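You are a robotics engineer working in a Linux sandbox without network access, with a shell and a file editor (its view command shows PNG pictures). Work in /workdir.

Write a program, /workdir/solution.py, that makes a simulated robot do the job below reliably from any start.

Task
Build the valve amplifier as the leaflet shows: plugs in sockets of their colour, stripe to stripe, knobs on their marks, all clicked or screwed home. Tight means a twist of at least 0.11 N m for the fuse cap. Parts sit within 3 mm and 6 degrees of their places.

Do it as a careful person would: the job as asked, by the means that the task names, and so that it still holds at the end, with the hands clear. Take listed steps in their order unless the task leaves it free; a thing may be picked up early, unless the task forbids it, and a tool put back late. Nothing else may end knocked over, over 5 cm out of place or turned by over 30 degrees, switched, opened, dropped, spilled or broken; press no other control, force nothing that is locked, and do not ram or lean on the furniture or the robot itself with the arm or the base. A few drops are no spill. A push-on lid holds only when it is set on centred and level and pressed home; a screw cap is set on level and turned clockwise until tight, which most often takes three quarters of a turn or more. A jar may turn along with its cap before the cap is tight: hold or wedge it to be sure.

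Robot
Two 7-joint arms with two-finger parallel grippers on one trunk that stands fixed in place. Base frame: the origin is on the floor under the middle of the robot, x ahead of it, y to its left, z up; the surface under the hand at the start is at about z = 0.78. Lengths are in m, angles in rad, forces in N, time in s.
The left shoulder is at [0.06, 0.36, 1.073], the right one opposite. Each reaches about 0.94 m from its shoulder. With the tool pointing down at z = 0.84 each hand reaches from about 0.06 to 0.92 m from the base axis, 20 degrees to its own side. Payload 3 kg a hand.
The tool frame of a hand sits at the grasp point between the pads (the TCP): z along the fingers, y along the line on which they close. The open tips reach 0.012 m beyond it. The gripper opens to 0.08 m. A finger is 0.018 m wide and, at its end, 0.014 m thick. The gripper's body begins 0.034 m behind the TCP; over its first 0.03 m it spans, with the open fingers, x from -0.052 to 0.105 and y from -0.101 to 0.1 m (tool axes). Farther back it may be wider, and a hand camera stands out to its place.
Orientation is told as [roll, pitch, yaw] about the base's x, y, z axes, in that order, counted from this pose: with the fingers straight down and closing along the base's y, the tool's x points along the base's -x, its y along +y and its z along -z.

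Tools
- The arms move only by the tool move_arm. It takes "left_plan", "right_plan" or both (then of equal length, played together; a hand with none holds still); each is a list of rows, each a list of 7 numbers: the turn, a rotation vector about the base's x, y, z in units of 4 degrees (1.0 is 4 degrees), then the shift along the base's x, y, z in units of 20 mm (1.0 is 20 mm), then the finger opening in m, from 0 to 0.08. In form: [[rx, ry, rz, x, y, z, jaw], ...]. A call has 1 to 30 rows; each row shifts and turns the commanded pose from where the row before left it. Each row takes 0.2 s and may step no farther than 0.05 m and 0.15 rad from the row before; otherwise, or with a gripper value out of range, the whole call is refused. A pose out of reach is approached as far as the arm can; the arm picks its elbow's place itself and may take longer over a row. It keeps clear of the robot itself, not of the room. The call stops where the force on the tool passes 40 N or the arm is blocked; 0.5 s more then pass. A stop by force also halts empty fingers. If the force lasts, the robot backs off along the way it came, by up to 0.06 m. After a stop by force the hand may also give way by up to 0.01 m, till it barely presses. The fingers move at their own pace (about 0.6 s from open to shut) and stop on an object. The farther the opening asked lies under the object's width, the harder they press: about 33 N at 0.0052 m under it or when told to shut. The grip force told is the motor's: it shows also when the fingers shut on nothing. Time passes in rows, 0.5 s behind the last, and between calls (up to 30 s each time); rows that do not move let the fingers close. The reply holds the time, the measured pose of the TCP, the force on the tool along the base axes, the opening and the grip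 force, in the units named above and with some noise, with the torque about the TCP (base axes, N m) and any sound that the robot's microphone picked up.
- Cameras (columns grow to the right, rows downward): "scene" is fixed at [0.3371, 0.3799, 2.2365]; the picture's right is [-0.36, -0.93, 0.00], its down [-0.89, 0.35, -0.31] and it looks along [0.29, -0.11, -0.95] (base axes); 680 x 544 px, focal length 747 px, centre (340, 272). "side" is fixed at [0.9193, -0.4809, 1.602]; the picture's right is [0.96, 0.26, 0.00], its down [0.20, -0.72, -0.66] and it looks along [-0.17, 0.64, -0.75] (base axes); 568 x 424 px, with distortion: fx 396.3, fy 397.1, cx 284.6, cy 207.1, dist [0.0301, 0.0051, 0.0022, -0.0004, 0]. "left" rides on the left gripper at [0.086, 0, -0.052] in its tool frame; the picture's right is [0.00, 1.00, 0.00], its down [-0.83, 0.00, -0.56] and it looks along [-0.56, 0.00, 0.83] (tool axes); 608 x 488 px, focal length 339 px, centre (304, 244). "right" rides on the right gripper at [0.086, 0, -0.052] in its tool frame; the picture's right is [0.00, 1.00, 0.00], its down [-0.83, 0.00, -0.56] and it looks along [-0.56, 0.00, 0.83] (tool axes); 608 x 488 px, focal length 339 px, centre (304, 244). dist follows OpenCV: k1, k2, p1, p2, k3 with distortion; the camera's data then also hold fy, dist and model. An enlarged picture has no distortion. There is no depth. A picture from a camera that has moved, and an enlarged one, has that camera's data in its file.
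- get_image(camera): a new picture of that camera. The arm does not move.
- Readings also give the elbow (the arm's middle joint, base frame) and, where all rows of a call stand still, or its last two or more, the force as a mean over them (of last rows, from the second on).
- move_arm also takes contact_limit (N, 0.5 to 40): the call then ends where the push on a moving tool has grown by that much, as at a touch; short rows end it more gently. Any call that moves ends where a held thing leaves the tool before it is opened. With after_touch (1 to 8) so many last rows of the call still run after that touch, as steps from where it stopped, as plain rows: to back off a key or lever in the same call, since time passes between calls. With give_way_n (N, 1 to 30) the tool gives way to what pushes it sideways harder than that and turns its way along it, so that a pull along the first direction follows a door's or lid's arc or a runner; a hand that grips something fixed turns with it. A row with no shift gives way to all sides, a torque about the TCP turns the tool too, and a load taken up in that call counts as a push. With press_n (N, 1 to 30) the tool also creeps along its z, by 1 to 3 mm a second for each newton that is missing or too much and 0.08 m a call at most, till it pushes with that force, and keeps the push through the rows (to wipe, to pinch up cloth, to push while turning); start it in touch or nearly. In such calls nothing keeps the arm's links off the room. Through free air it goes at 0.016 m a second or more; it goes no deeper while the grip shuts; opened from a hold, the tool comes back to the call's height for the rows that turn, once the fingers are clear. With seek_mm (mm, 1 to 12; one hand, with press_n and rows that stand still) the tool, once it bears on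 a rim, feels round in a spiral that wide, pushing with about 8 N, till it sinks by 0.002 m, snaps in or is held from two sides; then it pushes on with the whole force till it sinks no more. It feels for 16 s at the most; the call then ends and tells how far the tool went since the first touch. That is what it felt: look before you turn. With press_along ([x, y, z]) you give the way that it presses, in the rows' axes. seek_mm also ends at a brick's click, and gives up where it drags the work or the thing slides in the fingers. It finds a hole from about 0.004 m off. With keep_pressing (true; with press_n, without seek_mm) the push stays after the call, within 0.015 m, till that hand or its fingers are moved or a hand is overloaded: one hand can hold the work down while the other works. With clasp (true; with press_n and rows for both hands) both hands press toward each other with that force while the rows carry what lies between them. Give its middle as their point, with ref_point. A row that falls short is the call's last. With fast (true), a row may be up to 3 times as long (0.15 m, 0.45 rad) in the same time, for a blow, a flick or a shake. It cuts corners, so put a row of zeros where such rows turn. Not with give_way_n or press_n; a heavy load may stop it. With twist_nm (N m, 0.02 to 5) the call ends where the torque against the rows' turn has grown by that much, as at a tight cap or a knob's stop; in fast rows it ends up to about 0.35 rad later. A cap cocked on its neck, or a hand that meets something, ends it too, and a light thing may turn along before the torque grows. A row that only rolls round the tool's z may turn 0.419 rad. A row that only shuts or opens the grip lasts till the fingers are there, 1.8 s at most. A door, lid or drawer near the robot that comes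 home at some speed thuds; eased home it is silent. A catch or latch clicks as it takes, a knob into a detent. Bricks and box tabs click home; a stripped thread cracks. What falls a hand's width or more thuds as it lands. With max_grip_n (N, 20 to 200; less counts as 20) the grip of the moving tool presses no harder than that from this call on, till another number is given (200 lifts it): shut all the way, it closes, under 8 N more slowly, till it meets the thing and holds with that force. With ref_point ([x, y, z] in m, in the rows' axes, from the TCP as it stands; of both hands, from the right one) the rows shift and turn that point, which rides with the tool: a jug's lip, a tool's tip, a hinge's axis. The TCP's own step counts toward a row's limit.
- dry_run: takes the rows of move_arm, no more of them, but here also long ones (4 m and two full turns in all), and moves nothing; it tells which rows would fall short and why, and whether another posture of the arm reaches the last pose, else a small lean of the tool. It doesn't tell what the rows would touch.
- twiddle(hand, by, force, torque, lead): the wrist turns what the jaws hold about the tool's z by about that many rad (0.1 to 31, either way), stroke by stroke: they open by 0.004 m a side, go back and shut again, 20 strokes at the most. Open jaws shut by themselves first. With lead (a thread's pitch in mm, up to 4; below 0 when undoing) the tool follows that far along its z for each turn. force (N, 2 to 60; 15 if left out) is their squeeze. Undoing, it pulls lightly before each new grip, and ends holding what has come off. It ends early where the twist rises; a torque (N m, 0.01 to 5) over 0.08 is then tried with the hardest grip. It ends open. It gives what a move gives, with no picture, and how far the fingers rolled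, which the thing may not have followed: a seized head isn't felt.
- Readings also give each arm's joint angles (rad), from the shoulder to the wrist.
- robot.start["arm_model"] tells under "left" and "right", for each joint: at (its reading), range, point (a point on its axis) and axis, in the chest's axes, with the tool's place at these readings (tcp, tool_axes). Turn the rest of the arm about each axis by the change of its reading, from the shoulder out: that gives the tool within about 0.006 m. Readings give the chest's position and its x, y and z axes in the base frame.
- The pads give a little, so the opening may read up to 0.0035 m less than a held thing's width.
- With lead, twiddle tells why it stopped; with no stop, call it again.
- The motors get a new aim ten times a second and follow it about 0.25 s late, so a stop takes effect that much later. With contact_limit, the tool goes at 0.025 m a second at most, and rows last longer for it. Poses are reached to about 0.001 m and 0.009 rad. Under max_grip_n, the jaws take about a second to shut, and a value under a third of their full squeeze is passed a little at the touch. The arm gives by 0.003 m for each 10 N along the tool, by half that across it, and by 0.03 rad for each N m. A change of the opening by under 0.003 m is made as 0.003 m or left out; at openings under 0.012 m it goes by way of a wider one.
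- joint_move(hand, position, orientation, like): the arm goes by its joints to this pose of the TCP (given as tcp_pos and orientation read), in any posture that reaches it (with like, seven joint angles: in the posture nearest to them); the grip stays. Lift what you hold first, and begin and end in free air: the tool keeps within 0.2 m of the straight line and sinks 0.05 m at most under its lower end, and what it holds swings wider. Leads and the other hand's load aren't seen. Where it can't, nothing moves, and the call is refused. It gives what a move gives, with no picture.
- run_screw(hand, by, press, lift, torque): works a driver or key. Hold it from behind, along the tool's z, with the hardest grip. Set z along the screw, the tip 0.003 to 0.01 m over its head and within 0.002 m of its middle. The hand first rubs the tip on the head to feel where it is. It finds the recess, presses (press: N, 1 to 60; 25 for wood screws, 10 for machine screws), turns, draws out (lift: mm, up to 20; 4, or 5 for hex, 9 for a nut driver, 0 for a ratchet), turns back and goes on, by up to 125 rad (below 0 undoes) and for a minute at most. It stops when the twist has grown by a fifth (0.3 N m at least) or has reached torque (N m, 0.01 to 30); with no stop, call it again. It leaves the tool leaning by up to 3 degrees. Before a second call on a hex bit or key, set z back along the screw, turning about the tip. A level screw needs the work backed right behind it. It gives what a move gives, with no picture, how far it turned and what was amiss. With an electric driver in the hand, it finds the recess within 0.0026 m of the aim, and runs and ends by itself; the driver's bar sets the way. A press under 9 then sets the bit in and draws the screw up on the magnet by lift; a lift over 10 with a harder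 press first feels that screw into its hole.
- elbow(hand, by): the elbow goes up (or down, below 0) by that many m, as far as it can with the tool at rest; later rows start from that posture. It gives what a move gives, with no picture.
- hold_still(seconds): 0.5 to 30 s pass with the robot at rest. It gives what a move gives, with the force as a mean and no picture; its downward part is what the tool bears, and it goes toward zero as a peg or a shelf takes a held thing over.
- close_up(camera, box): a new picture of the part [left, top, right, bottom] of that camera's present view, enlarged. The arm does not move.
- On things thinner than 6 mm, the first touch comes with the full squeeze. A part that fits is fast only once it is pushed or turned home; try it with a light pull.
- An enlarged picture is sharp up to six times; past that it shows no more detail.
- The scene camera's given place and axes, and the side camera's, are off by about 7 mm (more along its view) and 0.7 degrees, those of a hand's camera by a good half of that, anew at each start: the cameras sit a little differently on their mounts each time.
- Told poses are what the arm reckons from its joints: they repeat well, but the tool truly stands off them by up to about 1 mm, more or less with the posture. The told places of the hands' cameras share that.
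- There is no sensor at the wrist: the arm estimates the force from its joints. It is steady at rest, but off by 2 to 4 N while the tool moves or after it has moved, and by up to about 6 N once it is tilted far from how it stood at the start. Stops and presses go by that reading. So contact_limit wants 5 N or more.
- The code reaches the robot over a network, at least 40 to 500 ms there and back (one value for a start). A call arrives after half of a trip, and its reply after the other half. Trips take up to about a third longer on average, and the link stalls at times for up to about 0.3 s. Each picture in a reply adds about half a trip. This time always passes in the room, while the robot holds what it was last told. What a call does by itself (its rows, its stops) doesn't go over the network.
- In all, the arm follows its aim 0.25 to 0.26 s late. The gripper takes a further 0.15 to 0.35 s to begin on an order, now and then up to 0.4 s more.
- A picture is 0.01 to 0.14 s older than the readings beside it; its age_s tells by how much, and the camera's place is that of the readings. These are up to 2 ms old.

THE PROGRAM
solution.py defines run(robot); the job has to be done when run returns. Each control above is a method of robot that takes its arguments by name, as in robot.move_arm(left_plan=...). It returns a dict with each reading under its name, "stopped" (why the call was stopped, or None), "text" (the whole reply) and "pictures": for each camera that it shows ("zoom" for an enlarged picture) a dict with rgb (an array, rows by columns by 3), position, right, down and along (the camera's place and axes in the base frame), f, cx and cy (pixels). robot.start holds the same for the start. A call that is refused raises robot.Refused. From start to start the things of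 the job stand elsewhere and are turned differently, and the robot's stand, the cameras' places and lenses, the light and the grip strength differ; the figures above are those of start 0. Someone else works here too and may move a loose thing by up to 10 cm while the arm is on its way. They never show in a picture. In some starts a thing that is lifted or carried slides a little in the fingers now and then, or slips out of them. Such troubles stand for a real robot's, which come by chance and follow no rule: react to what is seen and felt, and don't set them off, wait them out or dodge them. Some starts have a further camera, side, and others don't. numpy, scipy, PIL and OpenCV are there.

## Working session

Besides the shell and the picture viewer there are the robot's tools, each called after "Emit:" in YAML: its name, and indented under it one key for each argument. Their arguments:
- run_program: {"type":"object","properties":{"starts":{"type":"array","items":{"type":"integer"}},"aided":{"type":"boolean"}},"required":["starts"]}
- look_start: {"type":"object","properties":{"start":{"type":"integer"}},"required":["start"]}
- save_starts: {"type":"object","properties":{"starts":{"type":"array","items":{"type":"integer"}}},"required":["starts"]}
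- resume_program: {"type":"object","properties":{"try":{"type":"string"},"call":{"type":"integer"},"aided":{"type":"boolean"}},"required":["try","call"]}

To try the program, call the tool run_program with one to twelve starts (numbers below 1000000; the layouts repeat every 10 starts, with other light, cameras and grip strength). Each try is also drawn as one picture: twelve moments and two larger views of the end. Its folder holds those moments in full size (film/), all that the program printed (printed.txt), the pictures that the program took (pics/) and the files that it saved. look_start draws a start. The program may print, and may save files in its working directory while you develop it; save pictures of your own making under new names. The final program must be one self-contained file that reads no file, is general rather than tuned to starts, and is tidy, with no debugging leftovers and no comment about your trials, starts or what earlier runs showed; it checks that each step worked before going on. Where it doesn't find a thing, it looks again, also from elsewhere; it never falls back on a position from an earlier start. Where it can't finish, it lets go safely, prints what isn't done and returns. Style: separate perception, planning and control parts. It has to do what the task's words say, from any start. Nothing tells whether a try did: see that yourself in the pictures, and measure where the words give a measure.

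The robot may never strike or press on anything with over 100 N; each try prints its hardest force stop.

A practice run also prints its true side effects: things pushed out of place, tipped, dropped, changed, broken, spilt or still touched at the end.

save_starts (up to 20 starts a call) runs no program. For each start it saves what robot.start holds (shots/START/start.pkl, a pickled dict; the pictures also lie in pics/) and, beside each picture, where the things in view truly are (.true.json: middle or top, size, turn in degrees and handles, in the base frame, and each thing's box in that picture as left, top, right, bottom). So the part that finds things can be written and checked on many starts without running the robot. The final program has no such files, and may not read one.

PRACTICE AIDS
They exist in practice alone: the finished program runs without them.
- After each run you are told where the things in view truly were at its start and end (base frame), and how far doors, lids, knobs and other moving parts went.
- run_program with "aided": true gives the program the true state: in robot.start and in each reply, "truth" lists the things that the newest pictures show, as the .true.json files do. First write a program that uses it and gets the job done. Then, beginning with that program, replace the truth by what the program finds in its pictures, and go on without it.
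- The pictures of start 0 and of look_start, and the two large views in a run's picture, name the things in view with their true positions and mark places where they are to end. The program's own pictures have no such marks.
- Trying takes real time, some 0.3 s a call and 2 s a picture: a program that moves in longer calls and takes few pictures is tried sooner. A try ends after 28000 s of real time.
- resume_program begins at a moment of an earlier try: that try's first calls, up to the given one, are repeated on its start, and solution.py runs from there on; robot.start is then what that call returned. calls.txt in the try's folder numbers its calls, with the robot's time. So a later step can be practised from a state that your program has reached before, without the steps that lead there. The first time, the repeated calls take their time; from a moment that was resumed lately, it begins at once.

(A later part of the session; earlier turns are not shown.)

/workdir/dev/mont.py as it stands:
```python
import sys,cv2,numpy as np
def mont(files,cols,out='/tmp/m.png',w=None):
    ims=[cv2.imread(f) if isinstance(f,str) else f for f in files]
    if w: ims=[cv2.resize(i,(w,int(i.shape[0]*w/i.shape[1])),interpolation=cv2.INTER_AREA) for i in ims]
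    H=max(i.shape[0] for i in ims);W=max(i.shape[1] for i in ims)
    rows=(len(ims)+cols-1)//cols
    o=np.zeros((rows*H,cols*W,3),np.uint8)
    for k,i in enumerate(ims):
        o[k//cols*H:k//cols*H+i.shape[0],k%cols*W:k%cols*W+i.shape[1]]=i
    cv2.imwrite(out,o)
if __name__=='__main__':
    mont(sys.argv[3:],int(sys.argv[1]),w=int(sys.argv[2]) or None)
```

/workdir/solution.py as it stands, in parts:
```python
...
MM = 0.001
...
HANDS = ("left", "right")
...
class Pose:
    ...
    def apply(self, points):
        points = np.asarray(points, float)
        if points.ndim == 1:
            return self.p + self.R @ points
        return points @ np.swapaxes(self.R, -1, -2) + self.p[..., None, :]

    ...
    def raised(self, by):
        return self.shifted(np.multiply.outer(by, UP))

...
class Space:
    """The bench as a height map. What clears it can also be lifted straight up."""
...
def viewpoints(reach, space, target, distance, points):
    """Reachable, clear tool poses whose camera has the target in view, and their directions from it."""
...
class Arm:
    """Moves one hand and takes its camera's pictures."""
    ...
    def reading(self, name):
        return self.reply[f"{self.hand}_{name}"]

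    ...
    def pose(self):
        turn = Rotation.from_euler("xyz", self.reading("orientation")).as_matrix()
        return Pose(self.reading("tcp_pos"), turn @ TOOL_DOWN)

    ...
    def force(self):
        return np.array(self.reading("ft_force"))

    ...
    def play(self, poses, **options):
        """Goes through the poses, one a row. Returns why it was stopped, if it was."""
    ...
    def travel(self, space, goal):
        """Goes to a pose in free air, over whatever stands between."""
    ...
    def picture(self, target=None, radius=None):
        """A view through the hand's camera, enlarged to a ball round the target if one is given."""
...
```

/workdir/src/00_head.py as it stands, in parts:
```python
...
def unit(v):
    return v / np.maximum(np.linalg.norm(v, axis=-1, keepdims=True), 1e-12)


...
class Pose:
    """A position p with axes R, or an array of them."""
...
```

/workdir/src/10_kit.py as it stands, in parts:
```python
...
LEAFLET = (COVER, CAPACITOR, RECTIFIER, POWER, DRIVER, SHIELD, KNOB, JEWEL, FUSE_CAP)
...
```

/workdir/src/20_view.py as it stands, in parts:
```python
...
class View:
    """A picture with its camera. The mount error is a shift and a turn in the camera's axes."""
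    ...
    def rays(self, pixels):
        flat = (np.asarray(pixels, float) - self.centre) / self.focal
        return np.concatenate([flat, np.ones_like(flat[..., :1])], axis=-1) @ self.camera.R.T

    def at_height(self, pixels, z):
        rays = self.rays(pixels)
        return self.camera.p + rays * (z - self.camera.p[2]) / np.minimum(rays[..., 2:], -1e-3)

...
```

View /tmp/m.png

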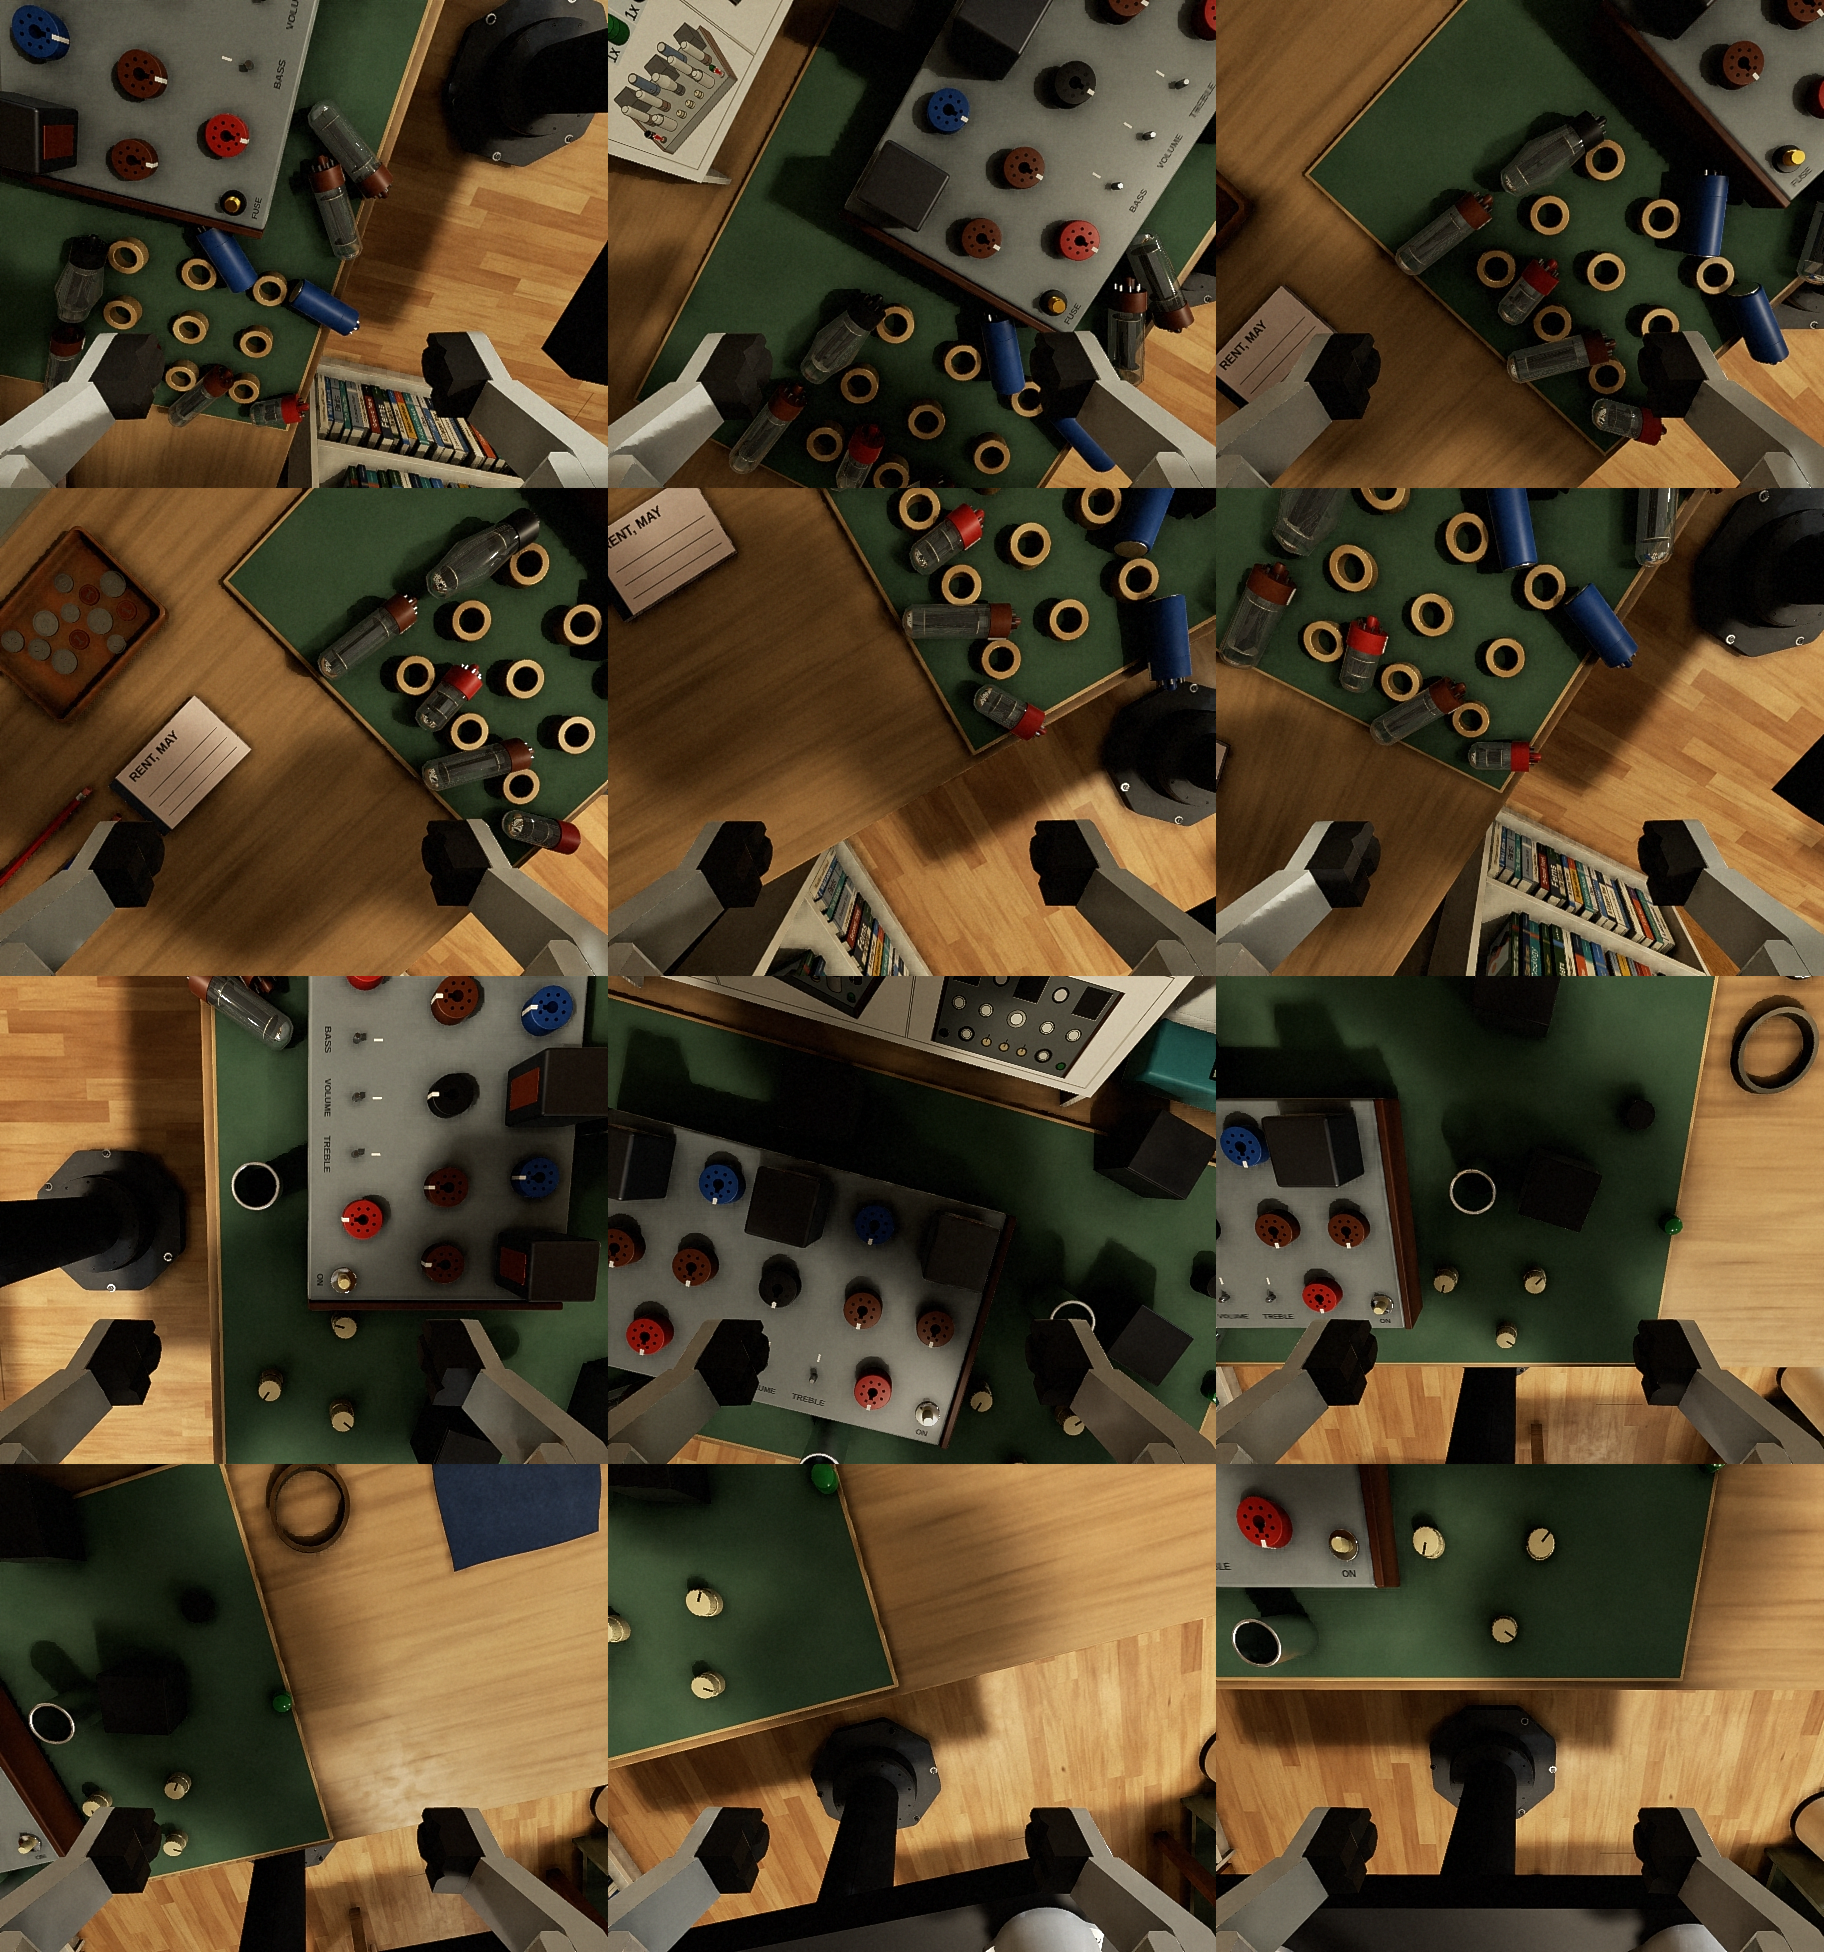

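```bash
cd /workdir && cat runs/008_start0/printed.txt; cat > dev/lib.py <<'EOF'
import glob,sys,pickle,time,os
sys.path.insert(0,'/workdir/dev')
for _f in sorted(glob.glob('/workdir/src/*.py')):
    exec(compile(open(_f).read(),_f,'exec'))
from mont import mont
np.set_printoptions(precision=4,suppress=True,linewidth=200)
def mkview(d):
    if 'png' in d: d=dict(d,rgb=cv2.imdecode(d['png'],1))
    v=View(d,tool=d.get('tool') and Pose(*d['tool']),opening=d.get('opening')); return v
def dataset(k):
    d=pickle.load(open(glob.glob(f'/workdir/runs/00[89]_start{k}/data.pkl')[0],'rb'))
    return [mkview(v) for v in d['survey']],Pose(*d['chassis'][0]),d['truth']
STARTS=[0,1,2,3,4,5,6,7,8,9,10,14,17]
KINDS={k.name:k for k in LEAFLET}
def tri(obs):
    A=np.zeros((3,3));b=np.zeros(3)
    for v,uv in obs:
        r=unit(v.rays(uv));M=np.eye(3)-np.outer(r,r);A+=M;b+=M@v.camera.p
    return np.linalg.solve(A,b)
def gam(rgb,g=0.5): return (255*(rgb/255.)**g).astype(np.uint8)[...,::-1].copy()
EOF
python3 -c "
import sys; sys.path.insert(0,'dev')
from lib import *
V,c,T=dataset(0)
for t in T: print(t)
print('jewel',tri([(V[8],(1673-1216,1225-976)),(V[9],(283,1703-1464))]))
print('fuse',tri([(V[8],(1638-1216,1111-976)),(V[9],(198,1605-1464))]))
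print('knob',tri([(V[8],(1534-1216,1281-976)),(V[11],(1541-1216,1541-1464))]),tri([(V[8],(1444-1216,1281-976)),(V[11],(1425-1216,1541-1464))]),tri([(V[8],(1505-1216,1338-976)),(V[11],(1504-1216,1631-1464))]))
V,c,T=dataset(9)
mont([gam(v.rgb,.7) for v in V[6:]],3)
"
```

```text
left 141 7 [ 3.8  4.8 -0.2 -3.1  4.2  0.5] [0.7336 0.1896 0.8338] 0.0052
right 41 7 [ 5.3  0.8 -1.1  2.4  1.3  0.6] [0.7341 0.1896 0.8342] -0.0015
77.35909700393677
{'name': 'transformer cover', 'centre': [0.924, -0.095, 0.814], 'size': [0.054, 0.058, 0.052], 'yaw': 167.0, 'tilt': 0, 'foot_top_z': [0.788, 0.84]}
{'name': 'transformer cover', 'centre': [0.764, -0.13, 0.814], 'size': [0.054, 0.058, 0.052], 'yaw': -18.0, 'tilt': 0, 'foot_top_z': [0.788, 0.84]}
{'name': 'transformer cover', 'centre': [0.893, 0.197, 0.814], 'size': [0.054, 0.058, 0.052], 'yaw': -174.0, 'tilt': 0, 'foot_top_z': [0.788, 0.84]}
{'name': 'valve shield', 'centre': [0.768, -0.056, 0.816], 'size': [0.039, 0.037, 0.056], 'yaw': 98.0, 'tilt': 0, 'foot_top_z': [0.788, 0.844]}
{'name': 'valve shield', 'centre': [0.579, 0.119, 0.816], 'size': [0.039, 0.037, 0.056], 'yaw': -125.0, 'tilt': 0, 'foot_top_z': [0.788, 0.844]}
{'name': 'power valve', 'centre': [0.562, 0.277, 0.803], 'size': [0.031, 0.031, 0.106], 'yaw': 46.0, 'tilt': 91, 'foot_top_z': [0.786, 0.82]}
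{'name': 'power valve', 'centre': [0.561, 0.332, 0.803], 'size': [0.031, 0.031, 0.106], 'yaw': -156.0, 'tilt': 91, 'foot_top_z': [0.786, 0.82]}
{'name': 'power valve', 'centre': [0.65, 0.591, 0.803], 'size': [0.031, 0.031, 0.106], 'yaw': -21.0, 'tilt': 91, 'foot_top_z': [0.786, 0.82]}
{'name': 'power valve', 'centre': [0.808, 0.582, 0.803], 'size': [0.031, 0.031, 0.106], 'yaw': 170.0, 'tilt': 91, 'foot_top_z': [0.784, 0.822]}
{'name': 'rectifier valve', 'centre': [0.788, 0.465, 0.809], 'size': [0.042, 0.041, 0.106], 'yaw': 169.0, 'tilt': 92, 'foot_top_z': [0.786, 0.832]}
{'name': 'driver valve', 'centre': [0.716, 0.567, 0.803], 'size': [0.031, 0.031, 0.074], 'yaw': 174.0, 'tilt': 92, 'foot_top_z': [0.783, 0.823]}
{'name': 'driver valve', 'centre': [0.555, 0.591, 0.803], 'size': [0.031, 0.031, 0.074], 'yaw': 108.0, 'tilt': 92, 'foot_top_z': [0.783, 0.823]}
{'name': 'capacitor can', 'centre': [0.655, 0.402, 0.804], 'size': [0.031, 0.031, 0.082], 'yaw': -139.0, 'tilt': 90, 'foot_top_z': [0.784, 0.823]}
{'name': 'capacitor can', 'centre': [0.537, 0.44, 0.803], 'size': [0.031, 0.031, 0.082], 'yaw': 73.0, 'tilt': 90, 'foot_top_z': [0.785, 0.822]}
{'name': 'control knob', 'centre': [0.658, -0.016, 0.797], 'size': [0.024, 0.024, 0.019], 'yaw': 75.0, 'tilt': 0, 'foot_top_z': [0.788, 0.807]}
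{'name': 'control knob', 'centre': [0.657, -0.112, 0.797], 'size': [0.024, 0.024, 0.019], 'yaw': -130.0, 'tilt': 0, 'foot_top_z': [0.788, 0.807]}
jewel [ 0.7203 -0.2517  0.7988]
fuse [ 0.8303 -0.2033  0.7978]
knob [ 0.6585 -0.1125  0.8028] [ 0.6584 -0.0156  0.8026] [ 0.5837 -0.0803  0.8022]
```

View /tmp/m.png

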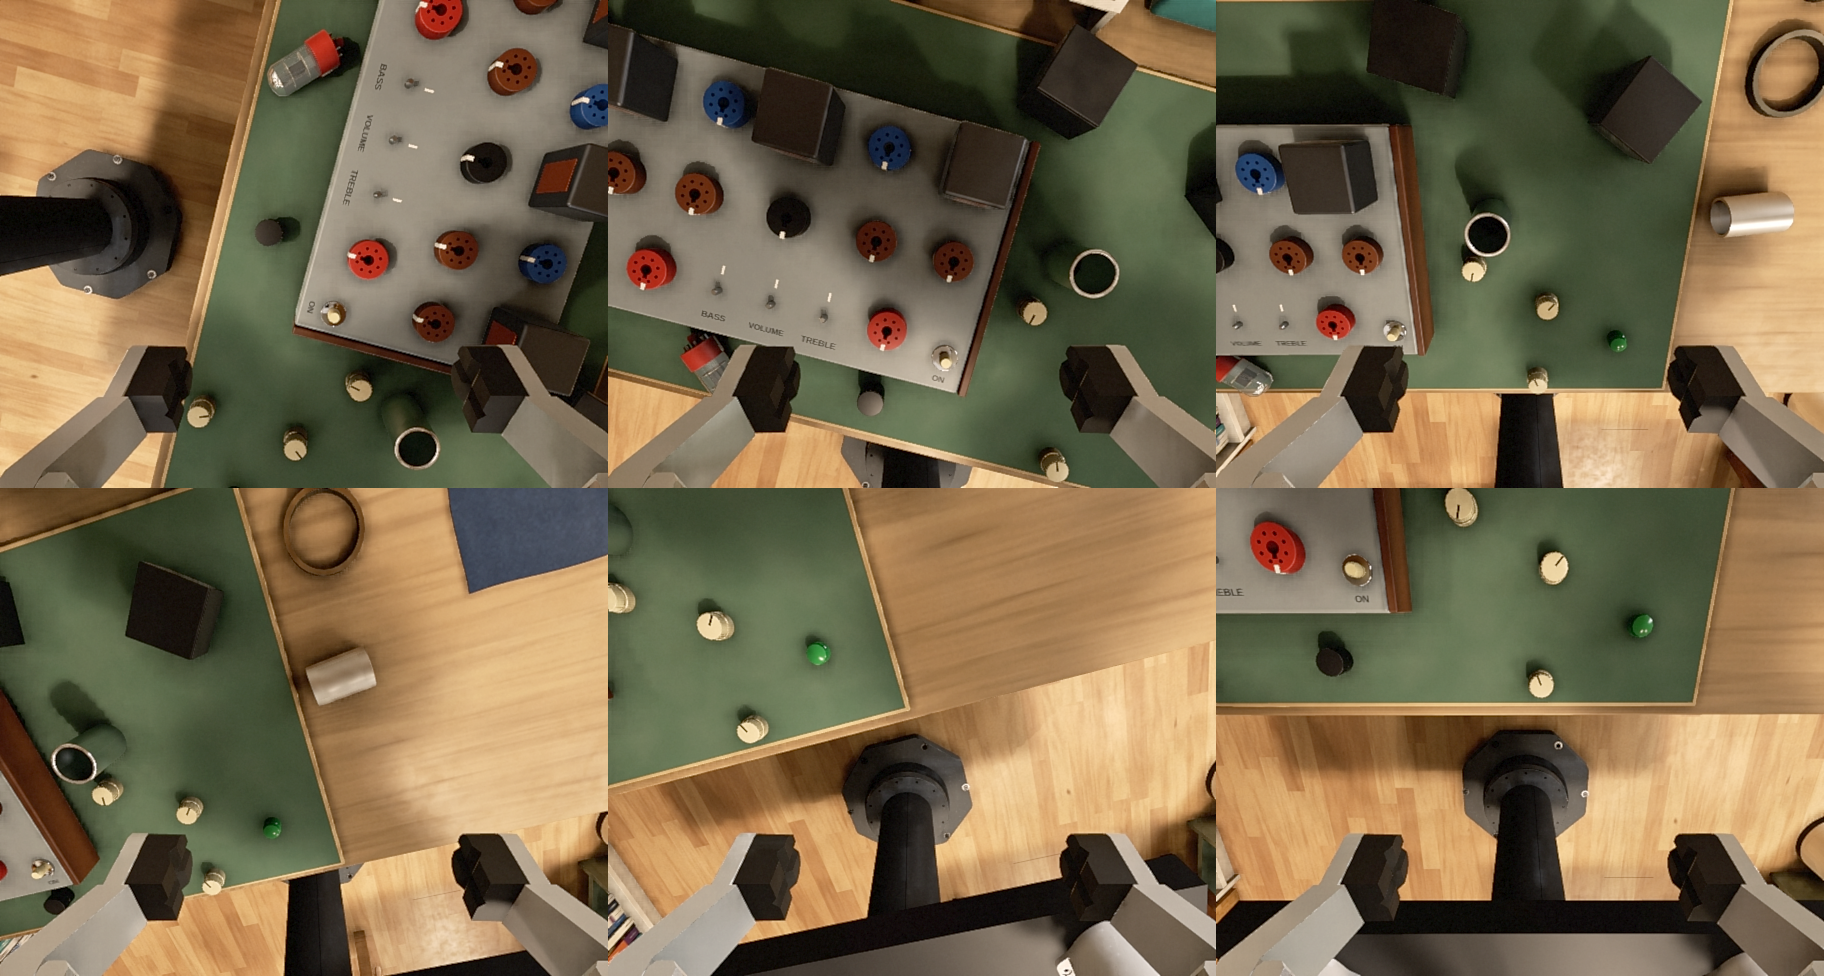

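```bash
cd /workdir && cat runs/009_start9/printed.txt; python3 -c "
import sys; sys.path.insert(0,'dev')
from lib import *
V,c,T=dataset(9)
for t in T: print(t['name'],t['centre'],t['yaw'],t['tilt'])
print('jewel',V[11].at_height([1642-1216,626-488],.798),V[10].at_height([818-608,653-488],.798))
print('fuse',V[11].at_height([1330-1216,663-488],.806),V[6].at_height([268,232],.806))
print('knob',V[11].at_height([1553-1216,566-488],.807),V[11].at_height([1541-1216,685-488],.807))
mont([gam(v.rgb,.7) for v in V[:6]],3)
"
```

```text
left 291 8 [-3.4  4.  -0.6 -0.6  0.2 -4.5] [0.734  0.289  0.8347] -0.0004
right 44 8 [-3.9 -0.2  0.5 -0.4 -4.7  1.9] [0.735  0.2893 0.8344] -0.0015
90.15287280082703
transformer cover [0.897, 0.094, 0.814] -16.0 0
transformer cover [0.85, -0.084, 0.814] -126.0 0
transformer cover [0.847, 0.525, 0.814] 39.0 0
valve shield [0.753, 0.044, 0.816] 94.0 0
valve shield [0.758, -0.205, 0.799] 6.0 90
power valve [0.556, 0.756, 0.8] -110.0 98
power valve [0.686, 0.771, 0.795] -87.0 91
power valve [0.611, 0.771, 0.799] 33.0 96
power valve [0.54, 0.508, 0.803] 29.0 91
rectifier valve [0.723, 0.57, 0.807] 99.0 84
driver valve [0.574, 0.342, 0.803] -57.0 92
driver valve [0.842, 0.689, 0.803] 4.0 92
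capacitor can [0.675, 0.532, 0.831] -68.0 0
capacitor can [0.882, 0.634, 0.804] 19.0 90
control knob [0.702, 0.064, 0.797] 78.0 0
control knob [0.657, -0.012, 0.797] -130.0 0
jewel [ 0.6102 -0.094   0.798 ] [ 0.6111 -0.0939  0.798 ]
fuse [0.5796 0.1884 0.806 ] [0.5797 0.1886 0.806 ]
knob [ 0.6583 -0.0118  0.807 ] [ 0.5588 -0.0037  0.807 ]
```

View /tmp/m.png

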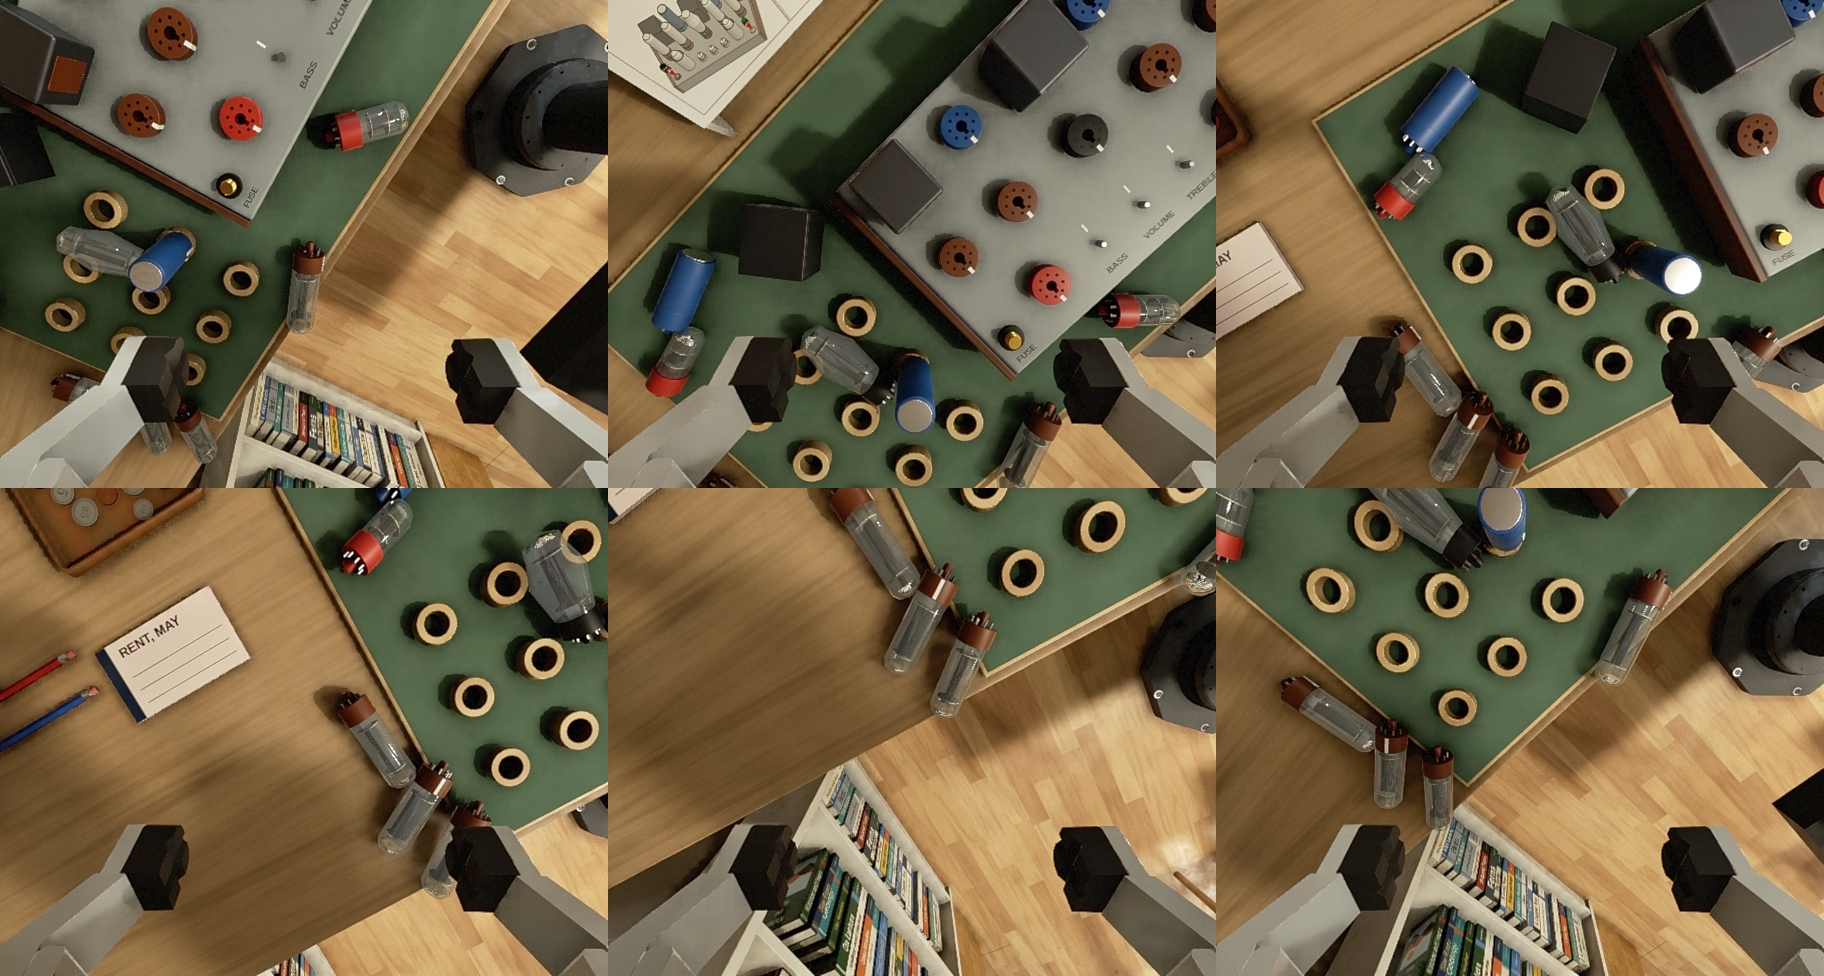

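```bash
cd /workdir && cat > dev/h.py <<'EOF'
import pickle, time
np.set_printoptions(precision=4, suppress=True, linewidth=200)
def dumpv(v): return dict(png=cv2.imencode('.png',v.rgb)[1],position=v.camera.p,right=v.camera.R[:,0],down=v.camera.R[:,1],along=v.camera.R[:,2],f=v.focal,cx=v.centre[0]+.5,cy=v.centre[1]+.5,tool=v.tool and (v.tool.p,v.tool.R),opening=v.opening)
def extra(a): return [l for l in a.reply['text'].split('\n') if not l.startswith(('left','right','chest','time','stops so'))]
def show(t,a): print(t,a.pose.p,a.force,a.reading('moment'),a.width,a.reading('grasp_force'),*extra(a))
def closeups(a,space,q,rad,n=3,dist=.17):
    tools,dirs=viewpoints(a.reach,space,np.array(q),dist,a.points)
    ch=[int(np.argmax(dirs[:,2]))]
    for _ in range(n-1): ch.append(int(np.argmax(np.min([np.linalg.norm(dirs-dirs[c],axis=1) for c in ch],0))))
    o=[]
    for c in ch:
        try: a.travel(space,tools[c]); o.append(dumpv(a.picture(np.array(q),rad)))
        except Setback as e: print(e)
    return o
def creep(a,fmax,n=20,step=.002):
    o=[]
    for i in range(n):
        a.play([a.aim.raised(-step)]); o+=['%.1f:%.0f'%(a.pose.p[2]*1000,a.force[2]),*extra(a)]
        if a.force[2]>fmax: break
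    print(*o)
EOF
cat > dev/e5.py <<'EOF'
def run(robot):
    L,R=[Arm(robot,h) for h in HANDS]
    L.mount_error=np.array([-3.4,4,-.6,-.6,.2,-4.5])*MM; R.mount_error=np.array([-3.9,-.2,.5,-.4,-4.7,1.9])*MM
    ch=Pose([.7345,.2892,.8345]); space=Space(ch,[],0.075)
    out={}
    for a in (L,R): a.travel(space,a.home)
    J=[.6106,-.094,.796];F=[.5796,.1885,.797]
    for n,q,r in (('jewel',J,.02),('fuse',F,.02),('knob',[.658,-.012,.797],.02),('shield',[.753,.044,.816],.045),('lshield',[.758,-.205,.799],.045)):
        out[n]=closeups(R,space,q,r)
    R.travel(space,R.home)
    out['ring']=closeups(L,space,ch.apply([-.132,.32,-.04]),.03)
    out['cap']=closeups(L,space,[.882,.634,.804],.06)
    out['drv']=closeups(L,space,[.574,.342,.803],.06)
    L.travel(space,L.home)
    pickle.dump(out,open('close.pkl','wb'))
EOF
cat src/*.py dev/h.py dev/e5.py > solution.py
```

```text
(no output)
```

Emit:
run_program:
  starts: [9]
  aided: true

```text
start 9: the program ran to its end; ended at 129 s after 53 calls; force stops 0; side effects: none; picture: runs/010_start9/film.png
truly, at the start (base frame, m): transformer cover middle [0.897, 0.094, 0.814], turned -16.0 degrees; transformer cover middle [0.85, -0.084, 0.814], turned -126.0 degrees; transformer cover middle [0.847, 0.525, 0.814], turned 39.0 degrees; valve shield middle [0.753, 0.044, 0.816], turned 94.0 degrees; valve shield middle [0.758, -0.205, 0.799], turned 6.0 degrees; power valve middle [0.556, 0.756, 0.8], turned -110.0 degrees; power valve middle [0.686, 0.771, 0.795], turned -87.0 degrees; power valve middle [0.611, 0.771, 0.799], turned 33.0 degrees; power valve middle [0.54, 0.508, 0.803], turned 29.0 degrees; rectifier valve middle [0.723, 0.57, 0.807], turned 99.0 degrees; driver valve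 middle [0.574, 0.342, 0.803], turned -57.0 degrees; driver valve middle [0.842, 0.689, 0.803], turned 4.0 degrees; capacitor can middle [0.675, 0.532, 0.831], turned -68.0 degrees; capacitor can middle [0.882, 0.634, 0.804], turned 19.0 degrees; control knob middle [0.702, 0.064, 0.797], turned 78.0 degrees; control knob middle [0.657, -0.012, 0.797], turned -130.0 degrees
truly, at the end (base frame, m): transformer cover middle [0.897, 0.094, 0.814], turned -16.0 degrees; transformer cover middle [0.85, -0.084, 0.814], turned -126.0 degrees; transformer cover middle [0.847, 0.525, 0.814], turned 39.0 degrees; valve shield middle [0.753, 0.044, 0.816], turned 94.0 degrees; valve shield middle [0.758, -0.205, 0.799], turned 6.0 degrees; power valve middle [0.556, 0.756, 0.8], turned -110.0 degrees; power valve middle [0.686, 0.771, 0.795], turned -87.0 degrees; power valve middle [0.611, 0.771, 0.799], turned 33.0 degrees; power valve middle [0.54, 0.508, 0.803], turned 29.0 degrees; rectifier valve middle [0.723, 0.57, 0.807], turned 99.0 degrees; driver valve middle [0.574, 0.342, 0.803], turned -57.0 degrees; driver valve middle [0.842, 0.689, 0.803], turned 4.0 degrees; capacitor can middle [0.675, 0.532, 0.831], turned -68.0 degrees; capacitor can middle [0.882, 0.634, 0.804], turned 19.0 degrees; control knob middle [0.702, 0.064, 0.797], turned 78.0 degrees; control knob middle [0.657, -0.012, 0.797], turned -130.0 degrees
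the right arm finds no way
the left arm finds no way
```

```bash
cd /workdir && python3 -c "
import sys; sys.path.insert(0,'dev')
from lib import *
d=pickle.load(open('runs/010_start9/close.pkl','rb'))
ims=[]
for n,vs in d.items():
    for v in vs:
        v=mkview(v); ims.append(cv2.resize(gam(v.rgb,.7),None,fx=.62,fy=.62,interpolation=cv2.INTER_AREA)); print(n,v.rgb.shape,v.focal,v.camera.p)
mont(ims,5)
"
```

```text
jewel (488, 608, 3) 1963.3 [ 0.6484 -0.0667  0.9588]
jewel (488, 608, 3) 1946.6 [ 0.5441 -0.218   0.8896]
fuse (488, 608, 3) 1946.6 [0.6178 0.2154 0.9597]
fuse (488, 608, 3) 1963.3 [0.4444 0.1476 0.8913]
fuse (488, 608, 3) 1963.3 [0.6207 0.0535 0.8915]
knob (488, 608, 3) 1963.3 [0.6961 0.0155 0.9604]
knob (488, 608, 3) 1963.3 [ 0.6257 -0.1493  0.8923]
knob (488, 608, 3) 1969.7 [0.5427 0.0129 0.9191]
shield (488, 608, 3) 875.4 [0.7555 0.0495 0.9859]
shield (488, 608, 3) 914.1 [0.6097 0.0376 0.9059]
shield (488, 608, 3) 914.1 [ 0.7204 -0.096   0.9057]
lshield (488, 608, 3) 875.4 [ 0.755  -0.1977  0.9685]
lshield (488, 608, 3) 869.8 [ 0.7278 -0.3415  0.894 ]
lshield (488, 608, 3) 866.1 [ 0.6356 -0.1385  0.8936]
ring (488, 608, 3) 1313.0 [0.6393 0.6347 0.9603]
ring (488, 608, 3) 1313.0 [0.4659 0.6411 0.8921]
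cap (488, 608, 3) 658.6 [0.745  0.6654 0.9028]
cap (488, 608, 3) 659.2 [0.745  0.6655 0.9029]
cap (488, 608, 3) 659.2 [0.745  0.6655 0.9029]
drv (488, 608, 3) 659.2 [0.5681 0.3432 0.9749]
drv (488, 608, 3) 660.7 [0.6981 0.2749 0.9014]
drv (488, 608, 3) 656.6 [0.6705 0.4437 0.9015]
```

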